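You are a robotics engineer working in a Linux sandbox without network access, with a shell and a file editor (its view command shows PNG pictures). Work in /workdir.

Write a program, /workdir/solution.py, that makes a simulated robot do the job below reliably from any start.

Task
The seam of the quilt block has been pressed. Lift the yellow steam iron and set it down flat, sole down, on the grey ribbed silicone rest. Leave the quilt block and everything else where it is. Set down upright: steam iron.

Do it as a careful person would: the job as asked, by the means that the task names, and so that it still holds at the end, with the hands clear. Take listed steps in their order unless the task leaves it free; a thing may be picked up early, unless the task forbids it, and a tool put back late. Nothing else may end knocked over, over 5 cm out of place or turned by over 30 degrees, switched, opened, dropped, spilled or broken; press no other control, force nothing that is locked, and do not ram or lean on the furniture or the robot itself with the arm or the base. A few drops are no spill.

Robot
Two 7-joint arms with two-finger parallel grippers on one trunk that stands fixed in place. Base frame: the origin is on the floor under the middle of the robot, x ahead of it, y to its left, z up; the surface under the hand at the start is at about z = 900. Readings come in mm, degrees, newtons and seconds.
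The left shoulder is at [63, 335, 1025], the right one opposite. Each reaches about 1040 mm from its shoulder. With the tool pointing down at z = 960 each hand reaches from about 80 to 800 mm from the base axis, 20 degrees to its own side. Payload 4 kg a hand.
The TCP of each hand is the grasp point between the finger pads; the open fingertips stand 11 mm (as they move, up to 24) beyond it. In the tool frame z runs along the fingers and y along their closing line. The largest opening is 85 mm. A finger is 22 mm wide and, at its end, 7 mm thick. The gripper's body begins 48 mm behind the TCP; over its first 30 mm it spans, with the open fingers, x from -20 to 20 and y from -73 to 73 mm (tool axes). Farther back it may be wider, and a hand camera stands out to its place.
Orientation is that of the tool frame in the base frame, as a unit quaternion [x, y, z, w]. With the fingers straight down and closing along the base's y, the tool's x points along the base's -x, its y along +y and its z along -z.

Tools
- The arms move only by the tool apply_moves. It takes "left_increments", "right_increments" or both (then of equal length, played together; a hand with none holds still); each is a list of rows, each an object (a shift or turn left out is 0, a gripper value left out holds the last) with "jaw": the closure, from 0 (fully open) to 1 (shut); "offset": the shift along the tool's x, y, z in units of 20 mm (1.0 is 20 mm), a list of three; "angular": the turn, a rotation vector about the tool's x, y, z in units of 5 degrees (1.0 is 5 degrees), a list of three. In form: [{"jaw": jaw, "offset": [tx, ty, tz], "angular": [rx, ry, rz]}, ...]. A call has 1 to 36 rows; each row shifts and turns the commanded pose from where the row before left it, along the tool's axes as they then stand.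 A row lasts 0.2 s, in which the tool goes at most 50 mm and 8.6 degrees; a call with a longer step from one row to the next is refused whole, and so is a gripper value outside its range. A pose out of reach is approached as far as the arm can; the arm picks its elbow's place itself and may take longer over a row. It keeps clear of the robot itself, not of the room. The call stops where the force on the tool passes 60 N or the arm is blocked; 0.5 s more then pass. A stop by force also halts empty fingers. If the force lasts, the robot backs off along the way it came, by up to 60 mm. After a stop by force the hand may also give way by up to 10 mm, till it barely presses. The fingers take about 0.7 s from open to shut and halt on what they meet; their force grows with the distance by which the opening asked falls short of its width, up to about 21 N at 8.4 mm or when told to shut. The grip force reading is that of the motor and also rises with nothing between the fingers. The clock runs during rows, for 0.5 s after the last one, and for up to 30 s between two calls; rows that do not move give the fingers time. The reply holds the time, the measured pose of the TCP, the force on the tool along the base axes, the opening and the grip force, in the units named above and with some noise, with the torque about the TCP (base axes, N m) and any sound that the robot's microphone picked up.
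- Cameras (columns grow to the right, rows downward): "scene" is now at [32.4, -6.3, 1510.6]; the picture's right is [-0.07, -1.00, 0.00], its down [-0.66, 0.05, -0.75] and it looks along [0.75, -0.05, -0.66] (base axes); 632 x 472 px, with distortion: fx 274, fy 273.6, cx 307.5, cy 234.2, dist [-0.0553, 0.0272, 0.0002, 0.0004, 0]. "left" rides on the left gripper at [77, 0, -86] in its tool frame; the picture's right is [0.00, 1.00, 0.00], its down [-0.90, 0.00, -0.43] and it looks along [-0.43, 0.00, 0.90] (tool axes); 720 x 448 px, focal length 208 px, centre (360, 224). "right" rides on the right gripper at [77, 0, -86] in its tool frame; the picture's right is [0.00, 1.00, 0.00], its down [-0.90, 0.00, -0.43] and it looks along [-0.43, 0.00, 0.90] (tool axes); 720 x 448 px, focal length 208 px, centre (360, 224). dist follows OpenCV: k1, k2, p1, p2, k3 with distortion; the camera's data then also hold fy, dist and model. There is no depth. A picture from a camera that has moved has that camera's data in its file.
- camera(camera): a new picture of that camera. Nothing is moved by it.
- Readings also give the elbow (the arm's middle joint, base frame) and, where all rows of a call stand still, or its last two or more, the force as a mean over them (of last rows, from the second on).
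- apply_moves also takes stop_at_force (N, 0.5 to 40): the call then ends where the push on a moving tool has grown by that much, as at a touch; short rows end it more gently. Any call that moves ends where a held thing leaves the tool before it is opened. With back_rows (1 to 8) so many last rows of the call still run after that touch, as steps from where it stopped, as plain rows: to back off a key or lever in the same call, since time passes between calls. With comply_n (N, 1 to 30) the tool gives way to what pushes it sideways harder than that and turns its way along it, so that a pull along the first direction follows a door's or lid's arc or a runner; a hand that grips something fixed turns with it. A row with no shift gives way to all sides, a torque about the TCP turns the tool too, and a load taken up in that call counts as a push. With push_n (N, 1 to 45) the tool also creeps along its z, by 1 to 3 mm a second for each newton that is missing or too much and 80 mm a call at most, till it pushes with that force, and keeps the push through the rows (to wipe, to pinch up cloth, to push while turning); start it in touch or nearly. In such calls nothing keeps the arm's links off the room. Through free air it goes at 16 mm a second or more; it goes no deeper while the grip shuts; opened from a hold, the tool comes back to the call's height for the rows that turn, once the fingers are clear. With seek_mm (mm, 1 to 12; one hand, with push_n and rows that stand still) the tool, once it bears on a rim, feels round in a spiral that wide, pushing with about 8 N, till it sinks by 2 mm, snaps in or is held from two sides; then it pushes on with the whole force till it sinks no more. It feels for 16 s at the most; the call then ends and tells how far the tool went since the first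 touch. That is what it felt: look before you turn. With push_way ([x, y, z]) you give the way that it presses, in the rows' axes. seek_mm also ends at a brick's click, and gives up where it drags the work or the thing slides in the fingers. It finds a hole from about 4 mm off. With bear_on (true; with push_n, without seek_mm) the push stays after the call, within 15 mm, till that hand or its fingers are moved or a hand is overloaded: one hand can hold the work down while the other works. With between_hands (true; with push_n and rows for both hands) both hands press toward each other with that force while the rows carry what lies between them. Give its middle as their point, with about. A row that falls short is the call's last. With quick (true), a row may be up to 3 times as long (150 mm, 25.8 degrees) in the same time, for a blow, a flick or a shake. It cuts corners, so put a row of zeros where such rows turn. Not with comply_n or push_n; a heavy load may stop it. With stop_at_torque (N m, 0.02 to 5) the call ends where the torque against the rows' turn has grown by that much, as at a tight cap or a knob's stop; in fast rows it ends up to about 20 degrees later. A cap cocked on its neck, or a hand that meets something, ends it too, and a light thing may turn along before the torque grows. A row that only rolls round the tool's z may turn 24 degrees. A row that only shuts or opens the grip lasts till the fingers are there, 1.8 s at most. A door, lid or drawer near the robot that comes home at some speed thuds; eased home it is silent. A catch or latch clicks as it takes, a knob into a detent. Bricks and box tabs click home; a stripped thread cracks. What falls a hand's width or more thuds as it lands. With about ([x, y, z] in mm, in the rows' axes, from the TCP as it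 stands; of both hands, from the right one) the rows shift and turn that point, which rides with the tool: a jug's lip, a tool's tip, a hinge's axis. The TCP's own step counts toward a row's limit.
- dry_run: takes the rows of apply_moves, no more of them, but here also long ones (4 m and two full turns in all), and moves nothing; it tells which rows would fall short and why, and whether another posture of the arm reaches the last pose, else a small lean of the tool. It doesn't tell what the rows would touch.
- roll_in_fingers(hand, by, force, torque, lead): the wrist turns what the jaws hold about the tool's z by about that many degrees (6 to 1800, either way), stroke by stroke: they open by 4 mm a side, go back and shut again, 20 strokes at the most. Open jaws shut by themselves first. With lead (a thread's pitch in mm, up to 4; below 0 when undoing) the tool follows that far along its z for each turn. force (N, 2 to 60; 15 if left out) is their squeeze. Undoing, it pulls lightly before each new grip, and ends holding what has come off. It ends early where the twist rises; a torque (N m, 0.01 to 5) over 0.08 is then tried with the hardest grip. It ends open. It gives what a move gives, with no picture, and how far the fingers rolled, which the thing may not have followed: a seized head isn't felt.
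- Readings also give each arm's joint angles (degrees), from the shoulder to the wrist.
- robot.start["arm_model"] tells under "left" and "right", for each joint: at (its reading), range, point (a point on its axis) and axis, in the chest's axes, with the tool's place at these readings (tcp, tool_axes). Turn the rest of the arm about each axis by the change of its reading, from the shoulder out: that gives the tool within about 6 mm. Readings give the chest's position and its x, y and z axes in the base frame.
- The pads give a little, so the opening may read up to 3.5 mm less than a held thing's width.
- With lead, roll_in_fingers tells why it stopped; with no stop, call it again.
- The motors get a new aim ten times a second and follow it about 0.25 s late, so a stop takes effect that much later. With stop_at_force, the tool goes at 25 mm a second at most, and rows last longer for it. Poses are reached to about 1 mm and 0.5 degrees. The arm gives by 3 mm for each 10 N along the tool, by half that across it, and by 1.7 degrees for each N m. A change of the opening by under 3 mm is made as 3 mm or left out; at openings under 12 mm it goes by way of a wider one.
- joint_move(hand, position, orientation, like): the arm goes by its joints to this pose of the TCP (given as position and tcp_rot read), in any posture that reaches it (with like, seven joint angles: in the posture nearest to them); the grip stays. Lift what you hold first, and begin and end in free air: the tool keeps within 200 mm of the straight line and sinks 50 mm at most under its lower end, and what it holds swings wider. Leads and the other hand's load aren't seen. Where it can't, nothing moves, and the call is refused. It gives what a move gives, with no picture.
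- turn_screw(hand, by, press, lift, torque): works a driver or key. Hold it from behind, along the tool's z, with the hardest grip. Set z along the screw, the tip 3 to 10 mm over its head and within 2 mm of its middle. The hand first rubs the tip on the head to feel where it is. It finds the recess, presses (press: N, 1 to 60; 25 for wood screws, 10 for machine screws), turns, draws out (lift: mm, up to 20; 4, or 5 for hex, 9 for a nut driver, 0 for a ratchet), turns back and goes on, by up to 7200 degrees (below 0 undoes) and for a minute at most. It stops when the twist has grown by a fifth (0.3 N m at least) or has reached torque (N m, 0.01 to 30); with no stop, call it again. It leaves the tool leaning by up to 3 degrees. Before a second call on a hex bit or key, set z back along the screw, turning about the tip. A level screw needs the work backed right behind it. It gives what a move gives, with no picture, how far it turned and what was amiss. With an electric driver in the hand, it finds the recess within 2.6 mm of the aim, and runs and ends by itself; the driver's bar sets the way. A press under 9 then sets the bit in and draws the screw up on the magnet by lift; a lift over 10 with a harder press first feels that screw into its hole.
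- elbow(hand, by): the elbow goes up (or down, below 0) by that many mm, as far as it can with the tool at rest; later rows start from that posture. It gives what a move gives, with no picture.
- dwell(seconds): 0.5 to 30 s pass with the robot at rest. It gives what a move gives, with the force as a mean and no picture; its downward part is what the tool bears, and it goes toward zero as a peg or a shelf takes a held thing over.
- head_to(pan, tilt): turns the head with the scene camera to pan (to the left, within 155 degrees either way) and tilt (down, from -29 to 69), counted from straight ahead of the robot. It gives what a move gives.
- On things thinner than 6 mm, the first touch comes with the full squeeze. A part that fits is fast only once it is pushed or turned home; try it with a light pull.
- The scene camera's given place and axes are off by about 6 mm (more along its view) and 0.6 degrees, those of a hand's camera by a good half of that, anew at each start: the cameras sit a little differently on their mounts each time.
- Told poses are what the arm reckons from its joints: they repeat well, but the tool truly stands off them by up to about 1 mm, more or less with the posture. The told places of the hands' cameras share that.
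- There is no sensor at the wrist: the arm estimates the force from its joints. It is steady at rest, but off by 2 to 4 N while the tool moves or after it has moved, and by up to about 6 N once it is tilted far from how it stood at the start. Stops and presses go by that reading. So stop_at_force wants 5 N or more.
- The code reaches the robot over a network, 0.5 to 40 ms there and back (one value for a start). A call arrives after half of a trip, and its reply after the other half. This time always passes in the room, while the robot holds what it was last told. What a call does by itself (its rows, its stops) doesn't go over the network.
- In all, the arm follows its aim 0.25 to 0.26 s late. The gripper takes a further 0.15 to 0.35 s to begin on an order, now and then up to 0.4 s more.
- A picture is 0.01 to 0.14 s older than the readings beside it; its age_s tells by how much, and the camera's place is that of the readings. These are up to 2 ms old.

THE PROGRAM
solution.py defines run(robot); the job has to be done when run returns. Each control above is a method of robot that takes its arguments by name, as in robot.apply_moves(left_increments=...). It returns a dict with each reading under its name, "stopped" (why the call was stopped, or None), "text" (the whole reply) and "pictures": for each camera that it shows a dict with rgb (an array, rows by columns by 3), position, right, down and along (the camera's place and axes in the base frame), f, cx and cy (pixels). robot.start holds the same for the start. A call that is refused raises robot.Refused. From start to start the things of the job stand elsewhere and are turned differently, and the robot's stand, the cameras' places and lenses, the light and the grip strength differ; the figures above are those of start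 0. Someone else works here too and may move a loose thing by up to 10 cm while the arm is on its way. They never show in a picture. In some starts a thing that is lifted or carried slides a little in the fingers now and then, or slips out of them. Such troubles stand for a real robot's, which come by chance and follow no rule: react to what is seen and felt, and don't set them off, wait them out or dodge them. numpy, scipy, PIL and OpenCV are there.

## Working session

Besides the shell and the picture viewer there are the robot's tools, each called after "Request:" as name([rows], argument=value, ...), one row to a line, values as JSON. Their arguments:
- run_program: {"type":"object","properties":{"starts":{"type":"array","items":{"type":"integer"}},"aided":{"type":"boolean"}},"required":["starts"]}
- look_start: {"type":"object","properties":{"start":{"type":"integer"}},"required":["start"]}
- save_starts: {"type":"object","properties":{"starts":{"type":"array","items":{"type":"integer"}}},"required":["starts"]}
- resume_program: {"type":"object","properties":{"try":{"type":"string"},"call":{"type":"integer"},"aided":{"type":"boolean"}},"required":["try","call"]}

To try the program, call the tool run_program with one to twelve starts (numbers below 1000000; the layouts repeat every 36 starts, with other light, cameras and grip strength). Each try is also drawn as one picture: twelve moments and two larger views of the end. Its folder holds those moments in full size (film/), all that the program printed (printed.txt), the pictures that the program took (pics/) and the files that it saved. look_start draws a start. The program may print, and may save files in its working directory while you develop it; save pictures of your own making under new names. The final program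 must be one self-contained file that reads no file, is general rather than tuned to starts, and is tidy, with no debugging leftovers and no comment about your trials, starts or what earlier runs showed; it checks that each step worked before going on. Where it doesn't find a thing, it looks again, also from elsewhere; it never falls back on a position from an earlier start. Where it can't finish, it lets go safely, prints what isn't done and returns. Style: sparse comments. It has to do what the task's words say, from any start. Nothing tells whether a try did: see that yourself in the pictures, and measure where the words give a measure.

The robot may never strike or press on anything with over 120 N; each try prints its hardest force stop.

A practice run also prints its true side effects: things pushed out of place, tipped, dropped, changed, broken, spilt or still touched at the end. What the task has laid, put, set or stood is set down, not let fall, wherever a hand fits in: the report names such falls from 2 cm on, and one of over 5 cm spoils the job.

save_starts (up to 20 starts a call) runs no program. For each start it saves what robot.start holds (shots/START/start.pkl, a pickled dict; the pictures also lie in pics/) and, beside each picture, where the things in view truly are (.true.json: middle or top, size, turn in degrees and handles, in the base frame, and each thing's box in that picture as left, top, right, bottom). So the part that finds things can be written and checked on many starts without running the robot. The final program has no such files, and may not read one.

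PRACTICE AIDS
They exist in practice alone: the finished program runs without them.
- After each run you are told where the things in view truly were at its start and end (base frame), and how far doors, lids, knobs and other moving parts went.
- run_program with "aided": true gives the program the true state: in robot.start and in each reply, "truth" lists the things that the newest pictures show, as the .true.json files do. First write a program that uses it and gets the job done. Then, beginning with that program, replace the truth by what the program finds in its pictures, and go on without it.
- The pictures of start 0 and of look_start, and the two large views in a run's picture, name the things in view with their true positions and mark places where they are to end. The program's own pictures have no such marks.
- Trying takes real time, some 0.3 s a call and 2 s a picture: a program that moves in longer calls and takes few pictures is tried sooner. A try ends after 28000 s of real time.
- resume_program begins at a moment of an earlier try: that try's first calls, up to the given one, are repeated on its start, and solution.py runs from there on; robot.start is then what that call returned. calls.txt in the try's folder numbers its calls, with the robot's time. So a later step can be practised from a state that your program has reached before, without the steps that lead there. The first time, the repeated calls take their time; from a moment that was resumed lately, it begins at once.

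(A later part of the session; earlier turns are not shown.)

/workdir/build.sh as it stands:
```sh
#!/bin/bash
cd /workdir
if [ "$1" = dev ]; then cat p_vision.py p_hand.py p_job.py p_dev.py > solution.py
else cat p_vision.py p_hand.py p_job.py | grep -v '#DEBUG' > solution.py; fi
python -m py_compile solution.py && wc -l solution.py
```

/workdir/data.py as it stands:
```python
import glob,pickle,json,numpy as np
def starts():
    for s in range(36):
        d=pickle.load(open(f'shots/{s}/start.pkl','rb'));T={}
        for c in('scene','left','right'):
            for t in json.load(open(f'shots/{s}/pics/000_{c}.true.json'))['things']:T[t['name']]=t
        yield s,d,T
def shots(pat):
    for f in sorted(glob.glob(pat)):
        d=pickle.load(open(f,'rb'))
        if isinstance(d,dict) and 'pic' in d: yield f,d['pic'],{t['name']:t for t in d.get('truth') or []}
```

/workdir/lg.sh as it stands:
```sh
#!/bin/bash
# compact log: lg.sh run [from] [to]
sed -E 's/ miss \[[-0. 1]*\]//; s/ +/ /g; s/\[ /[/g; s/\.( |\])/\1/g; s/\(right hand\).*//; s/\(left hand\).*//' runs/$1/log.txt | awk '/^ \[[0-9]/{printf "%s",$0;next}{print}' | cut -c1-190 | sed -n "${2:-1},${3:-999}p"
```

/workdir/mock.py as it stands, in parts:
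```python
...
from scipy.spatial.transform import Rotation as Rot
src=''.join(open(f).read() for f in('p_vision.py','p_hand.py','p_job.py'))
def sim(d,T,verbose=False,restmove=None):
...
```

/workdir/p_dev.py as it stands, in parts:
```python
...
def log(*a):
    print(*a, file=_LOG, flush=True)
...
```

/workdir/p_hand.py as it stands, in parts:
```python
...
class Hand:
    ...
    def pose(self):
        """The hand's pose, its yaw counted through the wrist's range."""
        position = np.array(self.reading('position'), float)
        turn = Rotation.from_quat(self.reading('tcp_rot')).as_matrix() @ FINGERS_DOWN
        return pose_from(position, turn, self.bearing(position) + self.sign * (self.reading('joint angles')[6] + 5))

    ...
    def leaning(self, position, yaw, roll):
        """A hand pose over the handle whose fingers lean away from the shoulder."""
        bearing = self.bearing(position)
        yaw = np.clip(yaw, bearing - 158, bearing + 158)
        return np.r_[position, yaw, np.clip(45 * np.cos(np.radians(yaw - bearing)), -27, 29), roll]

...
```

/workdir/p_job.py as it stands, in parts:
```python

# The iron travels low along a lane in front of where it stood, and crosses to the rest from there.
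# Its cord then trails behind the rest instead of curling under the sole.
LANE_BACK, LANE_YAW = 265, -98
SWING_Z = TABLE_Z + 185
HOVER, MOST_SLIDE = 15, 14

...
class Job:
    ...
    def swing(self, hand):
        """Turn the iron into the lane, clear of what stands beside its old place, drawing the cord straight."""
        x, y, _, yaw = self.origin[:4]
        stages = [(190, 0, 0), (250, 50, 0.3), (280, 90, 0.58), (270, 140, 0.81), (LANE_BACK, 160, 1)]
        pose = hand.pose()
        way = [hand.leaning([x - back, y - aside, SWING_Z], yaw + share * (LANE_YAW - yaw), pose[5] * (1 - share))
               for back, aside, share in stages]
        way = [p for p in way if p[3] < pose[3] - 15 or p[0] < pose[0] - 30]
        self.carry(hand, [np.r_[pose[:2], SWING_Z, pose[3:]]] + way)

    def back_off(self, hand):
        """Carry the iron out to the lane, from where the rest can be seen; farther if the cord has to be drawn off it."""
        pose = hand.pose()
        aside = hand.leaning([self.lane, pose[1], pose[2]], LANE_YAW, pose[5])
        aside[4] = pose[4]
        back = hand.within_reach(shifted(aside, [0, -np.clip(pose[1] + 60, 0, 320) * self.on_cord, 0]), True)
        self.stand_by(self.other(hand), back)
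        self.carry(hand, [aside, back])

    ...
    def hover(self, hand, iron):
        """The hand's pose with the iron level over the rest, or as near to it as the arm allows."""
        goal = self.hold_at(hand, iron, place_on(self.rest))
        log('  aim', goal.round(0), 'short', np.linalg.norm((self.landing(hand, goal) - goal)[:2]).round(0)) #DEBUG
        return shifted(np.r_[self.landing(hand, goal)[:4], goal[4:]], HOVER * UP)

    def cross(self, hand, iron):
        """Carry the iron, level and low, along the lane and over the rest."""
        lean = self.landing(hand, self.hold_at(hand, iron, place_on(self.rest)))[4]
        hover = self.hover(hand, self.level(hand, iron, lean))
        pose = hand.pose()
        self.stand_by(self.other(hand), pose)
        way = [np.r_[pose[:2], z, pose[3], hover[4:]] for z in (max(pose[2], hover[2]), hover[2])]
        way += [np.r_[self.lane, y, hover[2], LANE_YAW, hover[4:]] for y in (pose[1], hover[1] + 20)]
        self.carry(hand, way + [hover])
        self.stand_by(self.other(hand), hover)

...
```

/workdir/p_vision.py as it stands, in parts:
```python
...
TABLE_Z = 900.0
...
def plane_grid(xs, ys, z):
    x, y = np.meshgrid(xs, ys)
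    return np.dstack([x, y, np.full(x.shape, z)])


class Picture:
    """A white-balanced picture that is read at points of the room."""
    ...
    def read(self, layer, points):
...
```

```bash
cd /workdir; ./lg.sh 023_start71; cat runs/023_start71/calls.txt | cut -c1-200 | head -80
```

```text
 mount [2.5 0.3 -3.5] 0.04
 mount [3.5 1.5 -8.9] 0.06
 move left 4.8 [439 410 1150 -90 45 -15] F [-0.2, -0.2, -1.2] w 85.2 q [-20 19 33] 
 move right 9.3 [440 -410 1150 90 45 15] F [1.4, 0.9, -0.5] w 85.2 q [-22 19 30] 
 [1 scene] fit [21 52 21 38] 135 [0 -0 1.6]
found rest [454 179 -76] resterr [12.7 -4.8 -0.6]
 [2 scene]found iron [884 -114 1066 52 1 1] ironerr [-3.8 -9.2 14.3 0.1 0.7 1 ] tilt 0
 move left 16.4 [472 473 1150 -76 45 -15] F [-0.1, -0.5, 0.9] w 85.2 q [-25 22 36] 
 move right 19.2 [540 -130 1169 52 7 4] F [0.9, 0.1, 1.2] w 85.2 q [32 24 18] 
 move right 22.3 [825 -130 1142 52 30 25] F [1.2, -0.7, -0.9] w 85.2 q [19 43 16] 
 [3 right] sight True [879 -105 1051 52 0 1] ironerr [0.1 0.3 -1.2 0.2 0.3 0.5] tilt 0
PICK right [879 -105 1047 52 29 23]
 move right 24.7 [845 -116 1093 52 29 22] F [2.2, 0.1, -1.3] w 85.2 q [18 49 15] 
 move right 27.6 [879 -105 1048 52 29 23] F [1.1, -0.9, -0.6] w 85.2 q [17 57 14] 
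 [4 right] sight True [879 -104 1053 53 -1 1] ironerr [0.3 0.5 0.9 0.6 -0.6 0.5] tilt 0
 move right 35.4 [744 -104 1069 52 29 22] F [1.5, 0.4, -15.6] w 34.4 q [26 33 14] 
 move right 55.4 [615 -265 1085 -98 -12 -0] F [1.4, 0.2, -14.7] w 34.8 q [23 38 52] 
 move right 56.1 [614 -264 1084 -98 -12 -0] F [1.8, -0.2, -15.4] w 34.8 q [23 38 52] 
 [5 scene] [6 right] held True (array([615., -270., 1094., -99., -10., -14]), array([-4., -4., -10])) ironerr [-0.6 2.1 -0.6 -2.5 -1.2 1.9] tilt 18
 [7 scene] [8 left] align [9.8 -11.3 8.7 0 -0.1 -0.1]
 align None
 fit [42 104 42 77] 268 [-0.3 0.5 -0.1 0.6 0.4 -0.8]
 rest [439 188 -76] resterr [-1.7 3.6 -0.6]
 level -27.0 -24.6
 move right 59.5 [613 -264 1085 -99 -39 -0] F [-0.1, 0.3, -14.1] w 33.5 q [8 36 43] 
 [9 scene] [10 right] held True (array([613., -275., 1097., -100., -11., -11]), array([-8., -4., -13])) ironerr [-0.8 2 0.3 -2.1 -1 1.8] tilt 16
 level -27.0 1.0
 aim [427 225 1019 -76 -28 11] short 5.0
 move left 60.8 [457 481 1150 -75 45 -15] F [-0.2, 0.1, 0.5] w 85.2 q [-27 22 36] 
 move right 81.8 [428 219 1033 -76 -28 11] F [-0.1, 0.4, -14.6] w 33.5 q [54 48 32] 
 [11 scene] [12 right] held True (array([433., 213., 1044., -78., -3., -1]), array([-7., -4., -11])) ironerr [-1 1.2 -0.7 -0.5 -0.1 -0.8] tilt 3
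 [13 scene] [14 left] align [4.2 -8.5 13.2 -0 -0 -0 ]
 align [0.5 2 8.6 0.1 0.7 2.7]
 fit [21 55 9 39] 151 [0.5 -0.1 -0.6 -0.2 -0.2 0.1]
 lies 4 2 resterr [-1.7 3.6 -0.6]
 aim [427 223 1020 -75 -25 12] short 15.0
 move right 83.8 [429 208 1036 -75 -25 12] F [0.7, 1.7, -13.5] w 33.5 q [53 49 32] 
 move right 86.5 [428 208 1021 -74 -25 12] miss [-1 0 30 0 -0 -0] F [-0.6, 0.9, -8.6] w 33.5 q [54 49 32] stopped in row 11 
 move right 91.0 [453 178 1088 -74 -25 12] F [0.7, 1.8, 0.0] w 85.2 q [47 50 30] 
 [15 right] sight True [433 200 1034 -75 -1 -0] ironerr [-0.7 0.9 1.6 0.3 -0.6 -0.3] tilt 0
 move right 102.4 [596 -60 1150 104 45 15] F [-0.9, 1.0, 1.3] w 85.2 q [10 32 10] 
 [16 scene]found iron [436 194 1044 -75 0 -0] ironerr [6.6 2.6 11.9 -0.4 0.4 -0.4] tilt 0
 [17 scene] [18 left] [19 right] views [' ironerr [6.6 2.7 11.9 -0.4 0.4 -0.5] tilt 0', ' ironerr [-3.6 1.1 6.6 0.2 0.5 1.4] tilt 0', ' ironerr [1 -0.2 0.7 0.3 0.4 -0 ] tilt 0']
 align [3 -4.6 11.7 -0.4 -0.1 -0.7]
 align [-1.2 5 6.9 0.2 0.1 1.1]
 align [-1.5 0.2 0.3 0.2 0 -0.3]
 fit [41 106 24 49] 234 [-0.1 -0.4 -0.8 -0.8 -0.7 -2.8 -0.2 -0.6 -0.6]
 rest [442 181 -75] resterr [1.4 -2.9 -0.3]
check 12.1 -4.2 [0.3 0.4 0.3]
1 4.8 s apply_moves
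2 9.3 s apply_moves
3 10.5 s head_to
4 10.5 s camera
5 11.9 s head_to
6 11.9 s camera
7 16.4 s apply_moves
8 19.2 s apply_moves
9 22.3 s apply_moves
10 22.4 s camera
11 24.7 s apply_moves
12 27.6 s apply_moves
13 27.7 s camera
14 29.7 s apply_moves
15 35.4 s apply_moves
16 36.9 s apply_moves
17 39.0 s apply_moves
18 40.3 s apply_moves
19 42.4 s apply_moves
20 43.9 s apply_moves
21 45.3 s apply_moves
22 46.6 s apply_moves
23 48.0 s apply_moves
24 49.4 s apply_moves
25 50.9 s apply_moves
26 53.1 s apply_moves
27 54.4 s apply_moves
28 55.4 s apply_moves
29 56.1 s apply_moves
30 56.1 s camera
31 56.2 s camera
32 56.6 s camera
33 56.7 s camera
34 58.4 s apply_moves
35 59.5 s apply_moves
36 59.5 s camera
37 59.6 s camera
38 60.8 s apply_moves
39 62.3 s apply_moves
40 63.7 s apply_moves
41 65.0 s apply_moves
42 66.4 s apply_moves
43 67.7 s apply_moves
44 69.1 s apply_moves
45 70.4 s apply_moves
46 72.5 s apply_moves
47 73.8 s apply_moves
48 75.2 s apply_moves
49 76.5 s apply_moves
50 77.9 s apply_moves
51 79.3 s apply_moves
52 80.8 s apply_moves
53 81.8 s apply_moves
54 81.9 s camera
55 82.0 s camera
56 82.4 s camera
57 82.5 s camera
58 83.8 s apply_moves
59 86.5 s apply_moves
60 89.3 s apply_moves
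61 91.0 s apply_moves
62 91.1 s camera
63 97.9 s apply_moves
64 102.4 s apply_moves
65 103.5 s head_to
66 103.5 s camera
67 106.4 s camera
68 106.5 s camera
69 106.6 s camera
```

View /workdir/runs/023_start71/film.png

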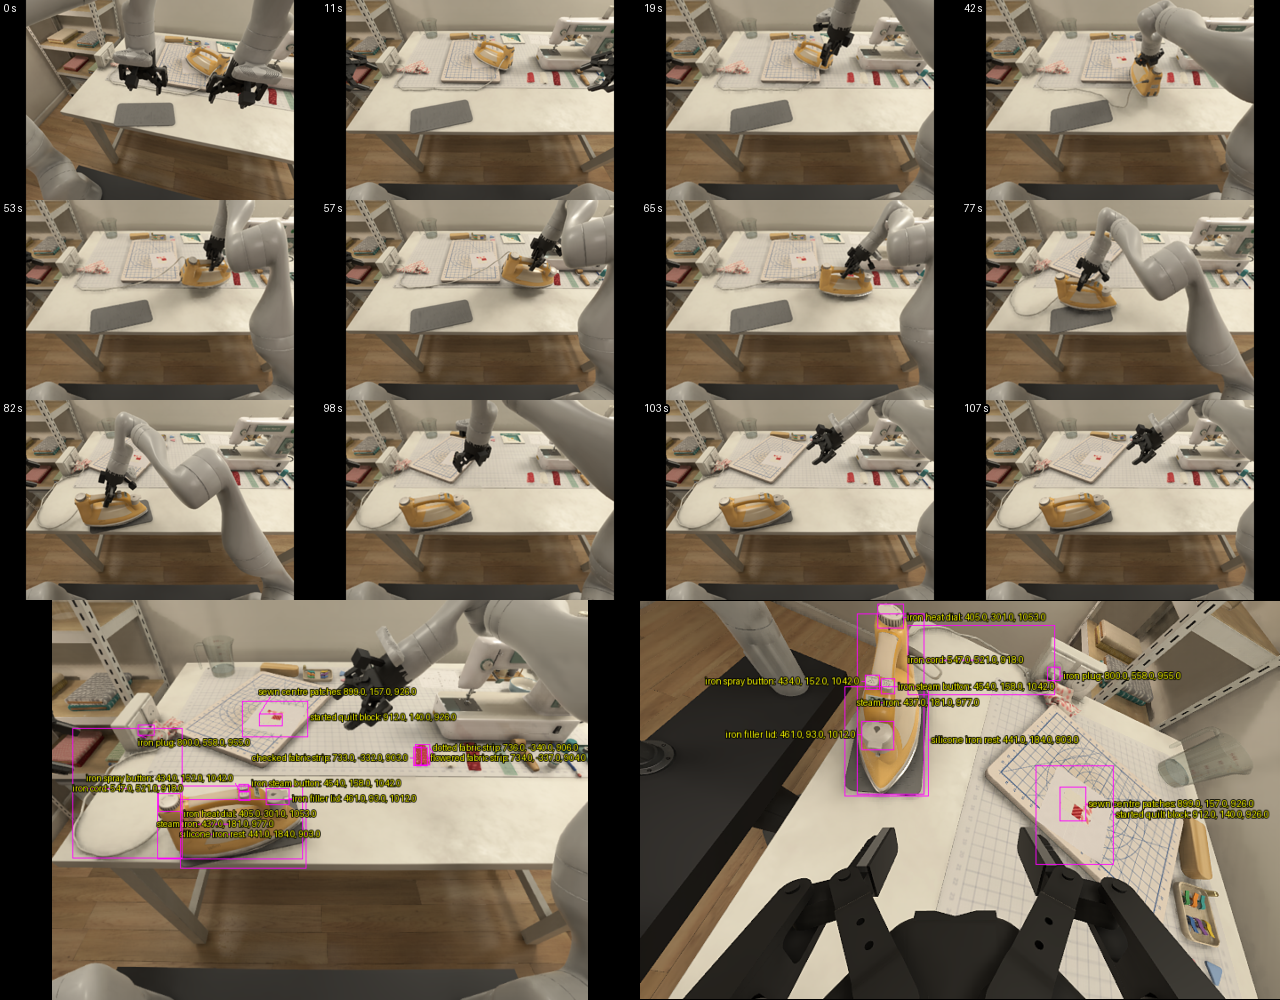

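```bash
cd /workdir; ls runs/023_start71 runs/023_start71/film; python - <<'E'
import pickle,glob
for f in sorted(glob.glob('runs/023_start71/*.pkl')):
    d=pickle.load(open(f,'rb'))
    for t in d['truth']:
        if t['name'] in('pressing board','steam iron'):
            print(f[-14:],{k:v for k,v in t.items() if k in('name','centre','size','yaw','tilt','top')})
E
cat crop.py
```

```text
runs/023_start71:
01_scene.pkl
02_scene.pkl
03_right.pkl
04_right.pkl
05_scene.pkl
06_right.pkl
07_scene.pkl
08_left.pkl
09_scene.pkl
10_right.pkl
11_scene.pkl
12_right.pkl
13_scene.pkl
14_left.pkl
15_right.pkl
16_scene.pkl
17_scene.pkl
18_left.pkl
19_right.pkl
calls.txt
film
film.png
log.txt
pics
printed.txt
solution.py

runs/023_start71/film:
00_0s.png
01_11s.png
02_19s.png
03_42s.png
04_53s.png
05_57s.png
06_65s.png
07_77s.png
08_82s.png
09_98s.png
10_103s.png
11_107s.png
1/01_scene.pkl {'name': 'steam iron', 'centre': [891.0, -90.0, 997.0], 'size': [302.0, 129.0, 142.0], 'yaw': 52.0, 'tilt': 0}
1/02_scene.pkl {'name': 'steam iron', 'centre': [891.0, -90.0, 997.0], 'size': [302.0, 129.0, 142.0], 'yaw': 52.0, 'tilt': 0}
1/03_right.pkl {'name': 'steam iron', 'centre': [891.0, -90.0, 997.0], 'size': [302.0, 129.0, 142.0], 'yaw': 52.0, 'tilt': 0}
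1/03_right.pkl {'name': 'pressing board', 'centre': [934.0, 40.0, 914.0], 'size': [361.0, 516.0, 23.0], 'yaw': -91.0, 'tilt': 0}
1/04_right.pkl {'name': 'steam iron', 'centre': [891.0, -90.0, 997.0], 'size': [302.0, 129.0, 142.0], 'yaw': 52.0, 'tilt': 0}
1/04_right.pkl {'name': 'pressing board', 'centre': [934.0, 40.0, 914.0], 'size': [361.0, 516.0, 23.0], 'yaw': -91.0, 'tilt': 0}
1/05_scene.pkl {'name': 'steam iron', 'centre': [627.0, -283.0, 1039.0], 'size': [302.0, 129.0, 142.0], 'yaw': -97.0, 'tilt': 18}
1/05_scene.pkl {'name': 'pressing board', 'centre': [934.0, 40.0, 914.0], 'size': [361.0, 516.0, 23.0], 'yaw': -91.0, 'tilt': 0}
1/06_right.pkl {'name': 'steam iron', 'centre': [627.0, -283.0, 1039.0], 'size': [302.0, 129.0, 142.0], 'yaw': -97.0, 'tilt': 18}
1/06_right.pkl {'name': 'pressing board', 'centre': [934.0, 40.0, 914.0], 'size': [361.0, 516.0, 23.0], 'yaw': -91.0, 'tilt': 0}
1/07_scene.pkl {'name': 'steam iron', 'centre': [627.0, -283.0, 1039.0], 'size': [302.0, 129.0, 142.0], 'yaw': -97.0, 'tilt': 18}
1/07_scene.pkl {'name': 'pressing board', 'centre': [934.0, 40.0, 914.0], 'size': [361.0, 516.0, 23.0], 'yaw': -91.0, 'tilt': 0}
71/08_left.pkl {'name': 'steam iron', 'centre': [627.0, -283.0, 1039.0], 'size': [302.0, 129.0, 142.0], 'yaw': -97.0, 'tilt': 18}
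71/08_left.pkl {'name': 'pressing board', 'centre': [934.0, 40.0, 914.0], 'size': [361.0, 516.0, 23.0], 'yaw': -91.0, 'tilt': 0}
1/09_scene.pkl {'name': 'steam iron', 'centre': [622.0, -286.0, 1039.0], 'size': [302.0, 129.0, 142.0], 'yaw': -98.0, 'tilt': 16}
1/09_scene.pkl {'name': 'pressing board', 'centre': [934.0, 40.0, 914.0], 'size': [361.0, 516.0, 23.0], 'yaw': -91.0, 'tilt': 0}
1/10_right.pkl {'name': 'steam iron', 'centre': [623.0, -286.0, 1040.0], 'size': [302.0, 129.0, 142.0], 'yaw': -98.0, 'tilt': 16}
1/10_right.pkl {'name': 'pressing board', 'centre': [934.0, 40.0, 914.0], 'size': [361.0, 516.0, 23.0], 'yaw': -91.0, 'tilt': 0}
1/11_scene.pkl {'name': 'steam iron', 'centre': [436.0, 196.0, 989.0], 'size': [302.0, 129.0, 142.0], 'yaw': -77.0, 'tilt': 3}
1/11_scene.pkl {'name': 'pressing board', 'centre': [934.0, 40.0, 914.0], 'size': [361.0, 516.0, 23.0], 'yaw': -91.0, 'tilt': 0}
1/12_right.pkl {'name': 'steam iron', 'centre': [436.0, 196.0, 989.0], 'size': [302.0, 129.0, 142.0], 'yaw': -77.0, 'tilt': 3}
1/12_right.pkl {'name': 'pressing board', 'centre': [934.0, 40.0, 914.0], 'size': [361.0, 516.0, 23.0], 'yaw': -91.0, 'tilt': 0}
1/13_scene.pkl {'name': 'steam iron', 'centre': [436.0, 196.0, 988.0], 'size': [302.0, 129.0, 142.0], 'yaw': -77.0, 'tilt': 3}
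1/13_scene.pkl {'name': 'pressing board', 'centre': [934.0, 40.0, 914.0], 'size': [361.0, 516.0, 23.0], 'yaw': -91.0, 'tilt': 0}
71/14_left.pkl {'name': 'steam iron', 'centre': [436.0, 196.0, 988.0], 'size': [302.0, 129.0, 142.0], 'yaw': -77.0, 'tilt': 3}
71/14_left.pkl {'name': 'pressing board', 'centre': [934.0, 40.0, 914.0], 'size': [361.0, 516.0, 23.0], 'yaw': -91.0, 'tilt': 0}
1/15_right.pkl {'name': 'steam iron', 'centre': [437.0, 181.0, 977.0], 'size': [302.0, 129.0, 142.0], 'yaw': -75.0, 'tilt': 0}
1/15_right.pkl {'name': 'pressing board', 'centre': [934.0, 40.0, 914.0], 'size': [361.0, 516.0, 23.0], 'yaw': -91.0, 'tilt': 0}
1/16_scene.pkl {'name': 'steam iron', 'centre': [437.0, 181.0, 977.0], 'size': [302.0, 129.0, 142.0], 'yaw': -75.0, 'tilt': 0}
1/16_scene.pkl {'name': 'pressing board', 'centre': [934.0, 40.0, 914.0], 'size': [361.0, 516.0, 23.0], 'yaw': -91.0, 'tilt': 0}
1/17_scene.pkl {'name': 'steam iron', 'centre': [437.0, 181.0, 977.0], 'size': [302.0, 129.0, 142.0], 'yaw': -75.0, 'tilt': 0}
1/17_scene.pkl {'name': 'pressing board', 'centre': [934.0, 40.0, 914.0], 'size': [361.0, 516.0, 23.0], 'yaw': -91.0, 'tilt': 0}
71/18_left.pkl {'name': 'steam iron', 'centre': [437.0, 181.0, 977.0], 'size': [302.0, 129.0, 142.0], 'yaw': -75.0, 'tilt': 0}
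71/18_left.pkl {'name': 'pressing board', 'centre': [934.0, 40.0, 914.0], 'size': [361.0, 516.0, 23.0], 'yaw': -91.0, 'tilt': 0}
1/19_right.pkl {'name': 'steam iron', 'centre': [437.0, 181.0, 977.0], 'size': [302.0, 129.0, 142.0], 'yaw': -75.0, 'tilt': 0}
1/19_right.pkl {'name': 'pressing board', 'centre': [934.0, 40.0, 914.0], 'size': [361.0, 516.0, 23.0], 'yaw': -91.0, 'tilt': 0}
import sys,pickle,glob
from PIL import Image,ImageDraw
# crop.py run cols n1 n2 ...
run,cols=sys.argv[1],int(sys.argv[2]);ims=[]
for n in sys.argv[3:]:
    r=run
    if ':' in n: r,n=n.split(':')
    f=glob.glob(f'runs/{r}/{int(n):02d}_*.pkl')[0];i=Image.fromarray(pickle.load(open(f,'rb'))['pic']['rgb'])
    i=i.crop((90,120,450,390)).resize((400,300),Image.LANCZOS) if i.width==632 else i.crop((160,20,480,260)).resize((400,300),Image.LANCZOS)
    ImageDraw.Draw(i).text((3,3),f[5:-4],fill=(255,0,0));ims.append(i)
W=Image.new('RGB',(400*cols,300*((len(ims)+cols-1)//cols)))
for j,i in enumerate(ims): W.paste(i,((j%cols)*400,(j//cols)*300))
W.save('pics/a.png')
```

```bash
cd /workdir; cat > rectb.py <<'E'
import sys,pickle,numpy as np,cv2
exec(open('p_vision.py').read().replace("log(","(lambda *a:0)("))
from PIL import Image
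ims=[]
for f in sys.argv[1:]:
    d=pickle.load(open(f,'rb'));p=Picture(d['pic'])
    xs=np.arange(1250,500,-1.5);ys=np.arange(400,-400,-1.5)
    g=plane_grid(xs,ys,925.0).transpose(1,0,2)
    im=p.read(d['pic']['rgb'],g).copy()
    for x in (600,650,700,750):
        r=int((1250-x)/1.5);im[r,::4]=(255,0,0)
    for y in (-200,0,200):
        im[::4,int((400-y)/1.5)]=(0,0,255)
    ims.append(im)
Image.fromarray(np.hstack(ims)).save('pics/a.png')
E
python rectb.py runs/023_start71/03_right.pkl runs/023_start71/08_left.pkl runs/023_start71/09_scene.pkl
```

```text
(no output)
```

View /workdir/pics/a.png

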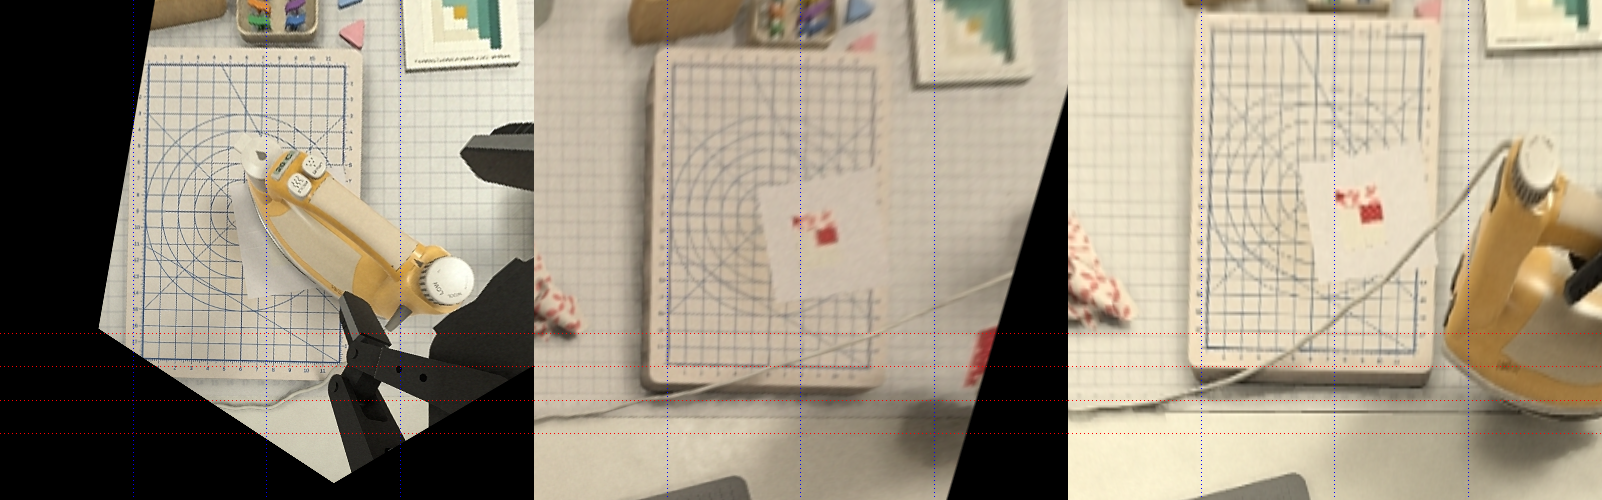

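View /workdir/runs/023_start71/film/06_65s.png

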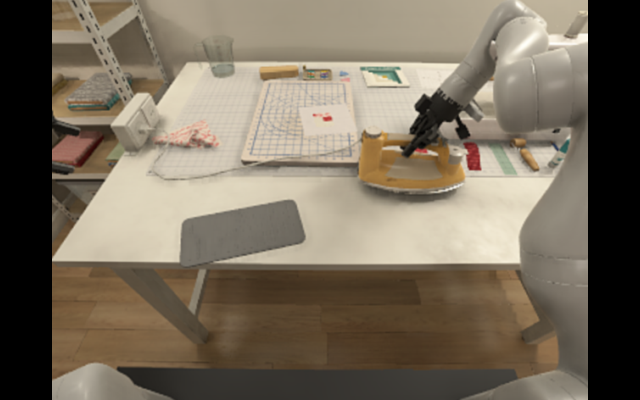

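```bash
cd /workdir; for s in 36 44 61 62; do echo == $s; ./lg.sh 023_start$s | grep -E 'PICK|INTERR|LIGHT|UNTW|check|lies|held|stopped|miss|found|level|aim' | sed -E 's/array//g; s/\[[0-9]+ (scene|left|right)\]//g; s/ +/ /g' | cut -c1-150; done
```

```text
== 36
found rest [493 41 -84] resterr [0.3 5.3 -0.8]
 found iron [892 -101 1042 52 1 1] ironerr [10.7 -7.8 -10.1 0.4 0.8 0.8] tilt 0
PICK right [878 -107 1047 52 29 24]
 held True (([612., -259., 1068., -98., 5., -7]), ([8., 4., 17])) ironerr [-2.4 -2.4 1.1 0.3 -1.4 -0.5] tilt 9
INTERRUPTED [613 -266 1085 -98 -12 -0] 33.5
 move right 59.6 [613 -267 1048 -98 -12 -0] miss [-0 -2 51 0 -0 0] F [1.7, 0.9, -12.6] w 34.0 q [8 33 16] stopped in row 17 
PICK right [615 -261 1024 -98 -13 -2]
 held True (([612., -260., 1050., -98., -2., -2]), ([1., 2., -5])) ironerr [-2.8 -0.8 0.4 -0.1 -1.3 -0.2] tilt 2
 level -10.6 0.0
 aim [488 70 1027 -84 -11 -0] short 0.0
 LIGHT [-1.8, -2.2, -6.8] [612 -129 1044 -98 -11 -0]
 held True (([611., -128., 1047., -99., -2., -7]), ([1., 1., -3])) ironerr [-1.9 -1.1 1.3 -0.4 -1.7 -0.9] tilt 6
 LIGHT [-1.6, -0.4, -5.3] [613 -70 1043 -98 -10 -1]
 held True (([612., -69., 1045., -99., -2., -8]), ([0., 1., -3])) ironerr [-1.8 -1.3 1.7 -0.2 -1.6 -0.2] tilt 8
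 LIGHT [-1.1, -1.2, -5.4] [614 -14 1042 -98 -10 -0]
 held True (([613., -13., 1044., -99., -2., -8]), ([1., 1., -2])) ironerr [-2.2 -0.5 0.6 -0.4 -0.5 0.8] tilt 8
 LIGHT [1.8, 0.1, -8.2] [600 41 1040 -98 -11 0]
 held True (([599., 41., 1041., -99., -1., -9]), ([1., 1., -1])) ironerr [-2.2 -0.5 0.5 -1.3 -0.4 -0.3] tilt 9
 LIGHT [5.6, 2.5, -6.7] [544 80 1044 -90 -11 -0]
 held True (([543., 82., 1038., -91., -0., -5]), ([3., 2., 6])) ironerr [-3 -1.2 0.3 -0.6 -0.7 0.5] tilt 6
 LIGHT [5.7, 2.2, -4.4] [489 70 1044 -83 -11 -0]
 held True (([487., 73., 1038., -84., -0., -6]), ([3., 2., 6])) ironerr [-3 -2.3 0.1 -0.7 -0.7 -1.1] tilt 6
 held True (([487., 73., 1038., -84., -0., -6]), ([3., 3., 6])) ironerr [-2.8 -1.7 0.3 -0.7 -0.7 0.1] tilt 6
 lies 1 0 resterr [-1.2 4.6 -0.4]
 aim [489 69 1038 -83 -10 5] short 0.0
 move right 91.0 [488 69 1046 -83 -10 5] miss [-1 -0 -7 0 1 0] F [0.6, -0.2, -14.9] w 33.5 q [42 39 11] 
 move right 93.5 [489 68 1038 -83 -10 5] miss [1 -0 47 0 -1 -0] F [1.9, 0.7, -8.7] w 33.5 q [41 39 11] stopped in row 10 
 found iron [499 75 1023 -83 -0 -0] ironerr [-5.6 10.8 -8.8 -0.4 -0.3 -0.1] tilt 0
check 0.2 1.5 [0.1 0.2 0.5]
== 44
found rest [419 327 -99] resterr [0.8 0.2 -1.2]
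 found iron [880 -113 1049 51 0 -0] ironerr [-6 -5.5 -3.3 -0.6 0.5 -0.3] tilt 0
PICK right [877 -106 1045 52 29 24]
 LIGHT [4.1, -1.4, -1.9] [739 -107 1067 52 30 25]
 held True (([748., -106., 1046., 50., 0., -0]), ([-7., 6., 21])) ironerr [-1.7 -0.1 -4.8 -0.6 0.3 -0.4] tilt 0
INTERRUPTED [739 -107 1067 52 30 25] 34.3
 move right 40.4 [739 -108 1067 51 30 25] miss [0 -0 76 -0 0 0] F [3.0, -1.1, -0.9] w 34.3 q [18 31 -1] stopped in row 8 
PICK right [746 -106 1048 52 29 0]
 move right 53.9 [704 -107 1076 51 29 1] miss [2 1 7 -0 1 0] F [2.9, -1.4, 1.9] w 33.5 q [6 36 -10] 
 LIGHT [2.9, -1.4, 1.9] [704 -107 1076 51 29 1]
 held True (([702., -106., 1055., 51., 0., -1]), ([1., -1., 21])) ironerr [-4.4 1.6 4.2 -0.8 0.2 -0.5] tilt 0
INTERRUPTED [704 -107 1076 51 29 1] 33.5
 move right 56.2 [704 -107 1076 51 30 1] miss [0 -0 85 0 1 1] F [-1.8, -1.8, -1.8] w 33.5 q [6 35 -10] stopped in row 6 
PICK right [703 -105 1047 53 29 0]
 LIGHT [1.7, -0.4, 3.1] [704 -104 1080 53 30 0]
 held True (([703., -107., 1055., 52., 0., -1]), ([2., 1., 25])) ironerr [-4.1 0.9 3.5 -1.2 0.1 -0.5] tilt 0
INTERRUPTED [704 -104 1080 53 30 0] 35.1
 move right 70.2 [705 -105 1077 52 29 1] miss [1 -1 86 -0 -0 0] F [3.6, -0.8, -5.6] w 33.2 q [6 36 -11] stopped in row 6 
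PICK right [703 -105 1048 53 29 0]
 move right 85.8 [687 -115 1092 44 29 0] miss [-0 -0 8 0 0 0] F [0.5, -1.2, 3.4] w 0.0 q [8 31 -8] stopped in row 4 
INTERRUPTED [687 -115 1092 44 29 0] 0.0
PICK right [688 -115 1047 48 29 0]
 held True (([613., -272., 1095., -97., -9., 2]), ([-5., -1., -11])) ironerr [-1.8 -0 0.9 -0.4 -0.5 0.1] tilt 9
 level -27.0 -24.5
 held True (([612., -279., 1096., -97., -12., 4]), ([-11., -0., -14])) ironerr [-1.5 0.7 2.3 -0.7 0.1 -0.9] tilt 13
 level -27.0 0.4
 aim [423 371 1018 -99 -27 -4] short 80.0
 held True (([409., 282., 1045., -96., -6., 3]), ([-9., 1., -12])) ironerr [-1.6 0.3 2.9 -1.1 -0.4 0.3] tilt 6
 lies 1 2 resterr [-2.5 2.6 -0.7]
 aim [423 369 1020 -99 -22 -7] short 75.0
 move right 149.5 [404 283 1022 -97 -22 -7] miss [1 0 32 -0 -1 0] F [1.7, 2.4, -9.1] w 33.5 q [71 41 26] stopped in row 10 
PICK left [401 273 1028 -96 3 1]
 held True (([612., 273., 1053., -100., -4., -0]), ([0., -1., -4])) ironerr [-1 0.7 0.3 -1.5 -0.5 -0.3] tilt 4
 level 7.5 -0.0
 aim [420 359 1028 -97 8 1] short 0.0
 held True (([421., 359., 1047., -98., -4., -1]), ([0., -1., -4])) ironerr [-1.3 0.6 1.6 -0.9 -0.5 0.2] tilt 3
 lies 3 1 resterr [-2 1.1 -0.5]
 aim [420 358 1028 -97 11 1] short 0.0
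 move left 195.1 [420 359 1030 -97 11 2] miss [-0 -0 39 0 0 0] F [0.4, 0.1, -10.4] w 33.5 q [-18 12 -6] stopped in row 8 
 found iron [424 358 1034 -98 -0 0] ironerr [-1.1 2.8 1.6 -0.5 -0.2 0.4] tilt 0
check 0.0 -1.4 [0.6 -0.1 0.4]
== 61
found rest [348 212 -111] resterr [1.4 1.9 -0.1]
 found iron [783 -105 1055 52 1 0] ironerr [1.9 -3.1 3 0.3 0.6 0.2] tilt 0
PICK right [782 -105 1049 52 29 0]
 held True (([517., -271., 1095., -98., -9., 1]), ([-5., -0., -10])) ironerr [0.7 1.2 2.3 0.4 -0.4 0.1] tilt 9
 level -27.0 -23.4
 held True (([517., -275., 1096., -97., -11., 1]), ([-9., -1., -13])) ironerr [-0.6 1.1 1.6 0.2 0.2 -0.1] tilt 11
 level -27.0 1.1
 aim [367 253 1019 -112 -28 -1] short 0.0
 LIGHT [-6.7, -4.3, -4.6] [515 -146 1039 -98 -28 -1]
 held True (([515., -155., 1053., -98., 1., 2]), ([-9., -0., -13])) ironerr [-0.4 0.7 2.5 0.2 -0.6 -0.7] tilt 3
 LIGHT [-8.1, -4.9, 0.8] [518 -86 1039 -99 -29 -2]
 held True (([516., -95., 1051., -101., 0., 3]), ([-10., 1., -12])) ironerr [-0.2 0.5 1.5 0.1 -0.3 -0.7] tilt 3
 LIGHT [-4.3, -7.1, 6.8] [518 -26 1038 -98 -28 -3]
 held True (([516., -35., 1050., -100., 0., 2]), ([-10., 1., -12])) ironerr [-0.7 1.3 1.7 0 -0.1 0.3] tilt 3
 LIGHT [-8.3, -9.2, 8.4] [515 33 1035 -98 -28 -1]
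 held True (([513., 23., 1048., -101., -0., 0]), ([-10., 0., -13])) ironerr [-0.8 0.2 1.5 -0.1 -0.4 -0.2] tilt 1
 LIGHT [-7.8, -8.5, 9.1] [516 94 1035 -98 -28 -1]
 held True (([514., 84., 1048., -101., -0., 1]), ([-10., 0., -13])) ironerr [-0.1 0.5 1 -0.7 -0.2 -0.5] tilt 1
 LIGHT [-5.6, -6.9, 6.4] [515 156 1034 -98 -28 -1]
 held True (([513., 146., 1047., -100., -0., -0]), ([-10., -0., -13])) ironerr [-0.4 0 0.8 -0.2 -0.2 -0.2] tilt 0
 LIGHT [-6.0, -6.2, 6.9] [515 213 1033 -98 -28 -1]
 held True (([514., 204., 1047., -101., 1., -1]), ([-10., -0., -14])) ironerr [-0.6 0.3 1.3 0.1 -0.2 0.1] tilt 1
 move right 77.0 [491 239 1020 -97 -28 -0] miss [4 -0 -14 1 0 1] F [1.4, -0.2, -14.6] w 33.6 q [60 44 33] 
 held True (([364., 244., 1046., -96., -3., -2]), ([-9., -1., -13])) ironerr [-0.9 0.9 1.1 -0.1 -0.3 1.2] tilt 4
 lies 8 11 resterr [13.3 4 -3.2]
 aim [366 253 1019 -110 -25 1] short 0.0
 move right 86.9 [368 253 1021 -96 -26 1] miss [1 0 30 -0 -0 1] F [2.6, 2.8, -9.3] w 33.6 q [75 36 35] stopped in row 10 
 found iron [370 246 1034 -96 -0 1] ironerr [-3.3 3.1 2.3 -0.3 -0.2 0.6] tilt 0
check -2.9 18.0 [12 -0.1 0.4]
PICK left [367 243 1028 -97 8 0]
 held True (([516., 242., 1047., -98., 0., 0]), ([0., 0., 4])) ironerr [-0.6 0.7 -0.4 -0 0 0.5] tilt 0
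 level 8.2 0.0
 aim [350 241 1036 -107 8 0] short 0.0
 held True (([350., 241., 1049., -108., 0., -0]), ([0., -0., 3])) ironerr [-0.3 0.7 1.3 -0.9 0 -0.1] tilt 0
 lies 1 1 resterr [2 -0.1 0.2]
 aim [350 241 1035 -107 8 0] short 0.0
 move left 133.1 [351 241 1036 -107 8 0] miss [0 -1 45 0 -0 -0] F [1.0, -0.8, -11.3] w 33.6 q [1 2 -8] stopped in row 8 
 found iron [353 243 1036 -108 0 0] ironerr [-3 1.1 3.8 -0.7 0.3 0.3] tilt 0
check 0.4 1.7 [0.8 0.1 0 ]
== 62
found rest [375 261 -79] resterr [-0.8 2.2 0.1]
 found iron [779 -55 1065 52 0 0] ironerr [0.1 0.6 12.7 0.3 0.2 0.3] tilt 0
PICK right [780 -58 1050 52 28 -0]
 LIGHT [3.1, -1.0, -4.5] [691 -56 1069 52 28 0]
 held True (([695., -56., 1055., 52., 0., 0]), ([-3., 3., 14])) ironerr [-2.9 -2.6 3.1 0.4 0.1 0.4] tilt 0
INTERRUPTED [691 -56 1069 52 28 0] 34.0
 move right 34.1 [691 -56 1069 52 29 0] miss [0 0 78 0 1 0] F [0.6, -1.5, 1.0] w 34.0 q [21 36 11] stopped in row 8 
PICK right [696 -55 1049 52 28 0]
INTERRUPTED [656 -56 1091 52 29 0] 28.0
PICK right [657 -58 1049 52 29 0]
 move right 62.5 [630 -57 1092 52 29 0] miss [-0 1 7 0 0 1] F [-0.5, -0.6, 3.4] w 0.0 q [24 27 11] stopped in row 4 
INTERRUPTED [630 -57 1092 52 29 0] 0.0
PICK right [630 -62 1049 51 28 0]
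 held True (([514., -220., 1089., -97., -9., 1]), ([-3., 1., -3])) ironerr [0.9 -1 0.6 0.9 -0.2 0.4] tilt 9
 level -27.0 -18.6
 held True (([514., -223., 1089., -97., -10., 2]), ([-5., 1., -6])) ironerr [-0.1 -1.4 1 1 -0.3 -1.4] tilt 11
 level -27.0 1.8
 aim [367 294 1026 -80 -29 -3] short 0.0
 LIGHT [-1.4, -2.6, -0.1] [515 -85 1044 -98 -29 -4]
 held True (([513., -89., 1050., -98., -0., -3]), ([-4., 1., -5])) ironerr [-0.2 -0.7 0.5 -0.5 0.8 -0.4] tilt 2
 LIGHT [-0.5, -4.2, -1.4] [515 -26 1039 -98 -29 -2]
 held True (([514., -31., 1046., -98., -1., -7]), ([-4., 0., -7])) ironerr [0.1 -0.5 0.9 -0.2 0.5 -0 ] tilt 7
 LIGHT [-1.6, -3.6, -3.9] [515 34 1038 -98 -29 -2]
 held True (([514., 30., 1045., -98., -1., -7]), ([-4., 0., -7])) ironerr [0.1 -0.6 0.4 -0.2 0.3 0.5] tilt 7
 held True (([367., 291., 1041., -81., -0., -9]), ([-5., -0., -1])) ironerr [0.3 -0.4 0.9 0.1 -0 1 ] tilt 9
 lies 1 1 resterr [-0.3 -1.3 -0.3]
 aim [367 294 1031 -78 -28 6] short 15.0
 move right 123.9 [371 279 1031 -78 -29 6] miss [-0 -0 40 -0 -0 1] F [1.7, 1.3, -7.3] w 33.6 q [63 44 27] stopped in row 11 
 found iron [367 277 1042 -79 1 1] ironerr [-2.2 -3.7 9.7 -0.2 0.5 0.6] tilt 0
check 13.2 1.5 [-0.5 0.4 0.7]
```

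```bash
cd /workdir; cat > moved.py <<'E'
import pickle,glob,sys,numpy as np
for run in sys.argv[1:]:
    first={};last={}
    for f in sorted(glob.glob(f'runs/{run}/*.pkl')):
        for t in pickle.load(open(f,'rb'))['truth']:
            first.setdefault(t['name'],t);last[t['name']]=t
    o=[]
    for n in first:
        if n.startswith('iron') or n=='steam iron' or 'centre' not in first[n]: continue
        d=np.subtract(last[n]['centre'],first[n]['centre']);dy=(last[n].get('yaw') or 0)-(first[n].get('yaw') or 0)
        if np.abs(d).max()>1.5 or 1.5<abs(dy)<358: o.append(f"{n} {d[:2]} {dy}")
    b=last.get('started quilt block')
    print(run,o,'| block',None if b is None else (first['started quilt block']['centre'],b['centre']))
E
python moved.py $(cd runs; ls -d 023_* 020_* 019_*)
```

```text
019_start13 [] | block ([852.0, -41.0, 926.0], [852.0, -40.0, 926.0])
019_start31 [] | block ([802.0, -91.0, 926.0], [802.0, -91.0, 926.0])
019_start6 [] | block ([852.0, -91.0, 926.0], [853.0, -90.0, 926.0])
019_start9 [] | block ([852.0, -41.0, 926.0], [852.0, -41.0, 926.0])
020_start36 ['silicone iron rest [-2.  4.] 0.0'] | block ([902.0, -41.0, 926.0], [902.0, -41.0, 926.0])
020_start41 [] | block ([852.0, -91.0, 926.0], [852.0, -91.0, 926.0])
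020_start44 ['silicone iron rest [-5.  1.] 1.0'] | block ([902.0, -41.0, 926.0], [902.0, -41.0, 926.0])
020_start46 [] | block ([852.0, -41.0, 926.0], [852.0, -41.0, 926.0])
020_start55 [] | block ([902.0, -41.0, 926.0], [902.0, -41.0, 926.0])
020_start61 ['silicone iron rest [-48.  30.] 23.0'] | block ([802.0, -41.0, 926.0], [802.0, -41.0, 926.0])
020_start62 ['plain fabric strip [  1. -10.] 0', 'pale flowered fabric strip [  0. -10.] 0', 'pale dotted fabric strip [ -1. -11.] 0', 'dotted fabric strip [-17. -42.] 0', 'flowered fabric strip [-22. -39.] 0', 'checked fabric strip [-30. -38.] 0'] | block ([802.0, 9.0, 926.0], [802.0, 9.0, 926.0])
020_start71 [] | block ([902.0, -41.0, 926.0], [902.0, -41.0, 926.0])
023_start36 [] | block ([902.0, -41.0, 926.0], [902.0, -41.0, 926.0])
023_start4 [] | block ([852.0, 9.0, 926.0], [852.0, 9.0, 926.0])
023_start44 [] | block ([902.0, -41.0, 926.0], [902.0, -41.0, 926.0])
023_start61 ['silicone iron rest [-8.  2.] 3.0'] | block ([802.0, -41.0, 926.0], [803.0, -40.0, 926.0])
023_start62 ['silicone iron rest [-2.  1.] 0.0'] | block ([802.0, 9.0, 926.0], [802.0, 9.0, 926.0])
023_start71 ['sewn centre patches [ 16. 188.] 0', 'started quilt block [ 10. 181.] 0'] | block ([902.0, -41.0, 926.0], [912.0, 140.0, 926.0])
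```

```bash
cd /workdir; cp p_job.py p_job_v4.py; python - <<'E'
s=open('p_job.py').read()
s=s.replace("""# The iron travels low along a lane in front of where it stood, and crosses to the rest from there.
# Its cord then trails behind the rest instead of curling under the sole.
LANE_BACK, LANE_YAW = 265, -98
SWING_Z = TABLE_Z + 185
""","""# The iron travels along a lane just in front of the pressing board, and crosses to the rest from there.
# Its cord then trails behind the rest instead of curling under the sole.
LANE_BACK, LANE_YAW = 288, -96
LANE_Z, SWING_Z = TABLE_Z + 160, TABLE_Z + 185
""")
s=s.replace("(280, 90, 0.58), (270, 140, 0.81)","(280, 90, 0.58), (280, 140, 0.81)")
s=s.replace("aside = hand.leaning([self.lane, pose[1], pose[2]], LANE_YAW, pose[5])","aside = hand.leaning([self.lane, pose[1], max(pose[2], LANE_Z)], LANE_YAW, pose[5])")
s=s.replace("""        way = [np.r_[pose[:2], z, pose[3], hover[4:]] for z in (max(pose[2], hover[2]), hover[2])]
        way += [np.r_[self.lane, y, hover[2], LANE_YAW, hover[4:]] for y in (pose[1], hover[1] + 20)]
""","""        height = hover[2] + HOVER
        way = [np.r_[pose[:2], z, pose[3], hover[4:]] for z in (max(pose[2], height), height)]
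        way += [np.r_[self.lane, y, height, LANE_YAW, hover[4:]] for y in (pose[1], hover[1] + 20)]
""")
s=s.replace('"""Carry the iron, level and low, along the lane and over the rest."""','"""Carry the iron level along the lane, a little higher than the board, and over the rest."""')
open('p_job.py','w').write(s)
E
./build.sh dev; timeout 500 python mock.py 2>&1 | tail -40 | cut -c1-160
cat > sm.sh <<'E'
#!/bin/bash
for d in runs/$1_start*; do echo "== $d"; ./lg.sh ${d#runs/} | grep -E "${2:-PICK|INTERR|LIGHT|UNTW|check|lies|miss}" | grep -v 'stopped in row' | sed -E 's/array//g; s/\[[0-9]+ (scene|left|right)\]//g; s/ +/ /g' | cut -c1-130; done
python moved.py $(cd runs; ls -d $1_*) | grep -v '\[\] |'
E
chmod +x sm.sh
```

```text
855 solution.py
0 [493.  36. -83.] 48 machine 74 r29/24 0:short0 OK
1 [395.  35. -82.] 47 machine 74 r29/6 4:short0 OK
2 [361.  33. -99.] 45 machine 74 r29/-0 4:short0 OK
3 [ 420.   32. -105.] 46 machine 74 r29/8 -0:short0 OK
4 [410.  30. -98.] 45 machine 80 r29/12 -4:short0 OK
5 [ 388. -177.  -89.] 49 machine 74 LIMr(558,93,-170) r29/6 5:short0 OK
6 [418. 181. -63.] 52 machine 74 r29/8 -24:short0 OK
7 [389. 142. -88.] 49 machine 74 r29/6 4:short0 OK
8 [418. 327. -98.] 69 machine 74 r29/24 -28:short75 l1/-0 1:short0 OK
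9 [380. 218. -94.] 52 machine 74 r29/10 -28:short0 OK
10 [419. 250. -74.] 66 machine 74 r29/8 -28:short20 l21/-0 21:short0 OK
11 [473.  65. -73.] 48 machine 74 r29/24 0:short0 OK
12 [398.  97. -87.] 45 machine 76 r29/-0 -1:short0 OK
13 [410. 214. -71.] 52 machine 74 r29/8 -28:short0 OK
14 [ 436.   37. -103.] 48 machine 74 r29/24 0:short0 OK
15 [449.  26. -74.] 48 machine 74 r29/24 0:short0 OK
16 [398. -47. -88.] 46 machine 74 r29/8 5:short0 OK
17 [407.  71. -55.] 48 machine 74 r29/8 4:short0 OK
18 [ 462.  257. -100.] 64 machine 74 r29/10 -28:short35 l1/-0 1:short0 OK
19 [ 443.  267. -116.] 72 machine 74 r29/24 -28:short35 l-0/-0 -0:short0 OK
20 [430.  92. -70.] 48 machine 74 r29/6 4:short0 OK
21 [ 475.  211. -103.] 52 machine 74 r29/24 -28:short0 OK
22 [469. 108. -89.] 47 machine 74 r29/10 -0:short0 OK
23 [ 390. -138.  -86.] 45 machine 74 r29/6 5:short0 OK
24 [ 385. -123.  -89.] 45 machine 74 r29/6 5:short0 OK
25 [ 347.  210. -111.] 64 machine 76 r29/-0 -28:short0 l10/-0 10:short0 OK
26 [376. 259. -79.] 50 machine 85 r29/-0 -28:short0 OK
27 [450. 157. -99.] 50 machine 74 r29/8 -28:short0 OK
28 [401.  96. -62.] 48 machine 74 r29/8 -0:short0 OK
29 [ 367. -123.  -90.] 43 machine 76 r29/-0 -1:short0 OK
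30 [ 364.  221. -112.] 63 machine 76 r29/-0 -28:short0 l7/-0 7:short0 OK
31 [355. 145. -53.] 49 machine 74 r29/0 4:short0 OK
32 [394.  86. -82.] 45 machine 74 r29/-0 4:short0 OK
33 [411. 211. -84.] 52 machine 74 r29/6 -28:short0 OK
34 [ 484.  195. -101.] 52 machine 79 r29/28 -28:short0 OK
35 [441. 184. -75.] 53 machine 74 r29/24 -28:short0 OK
```

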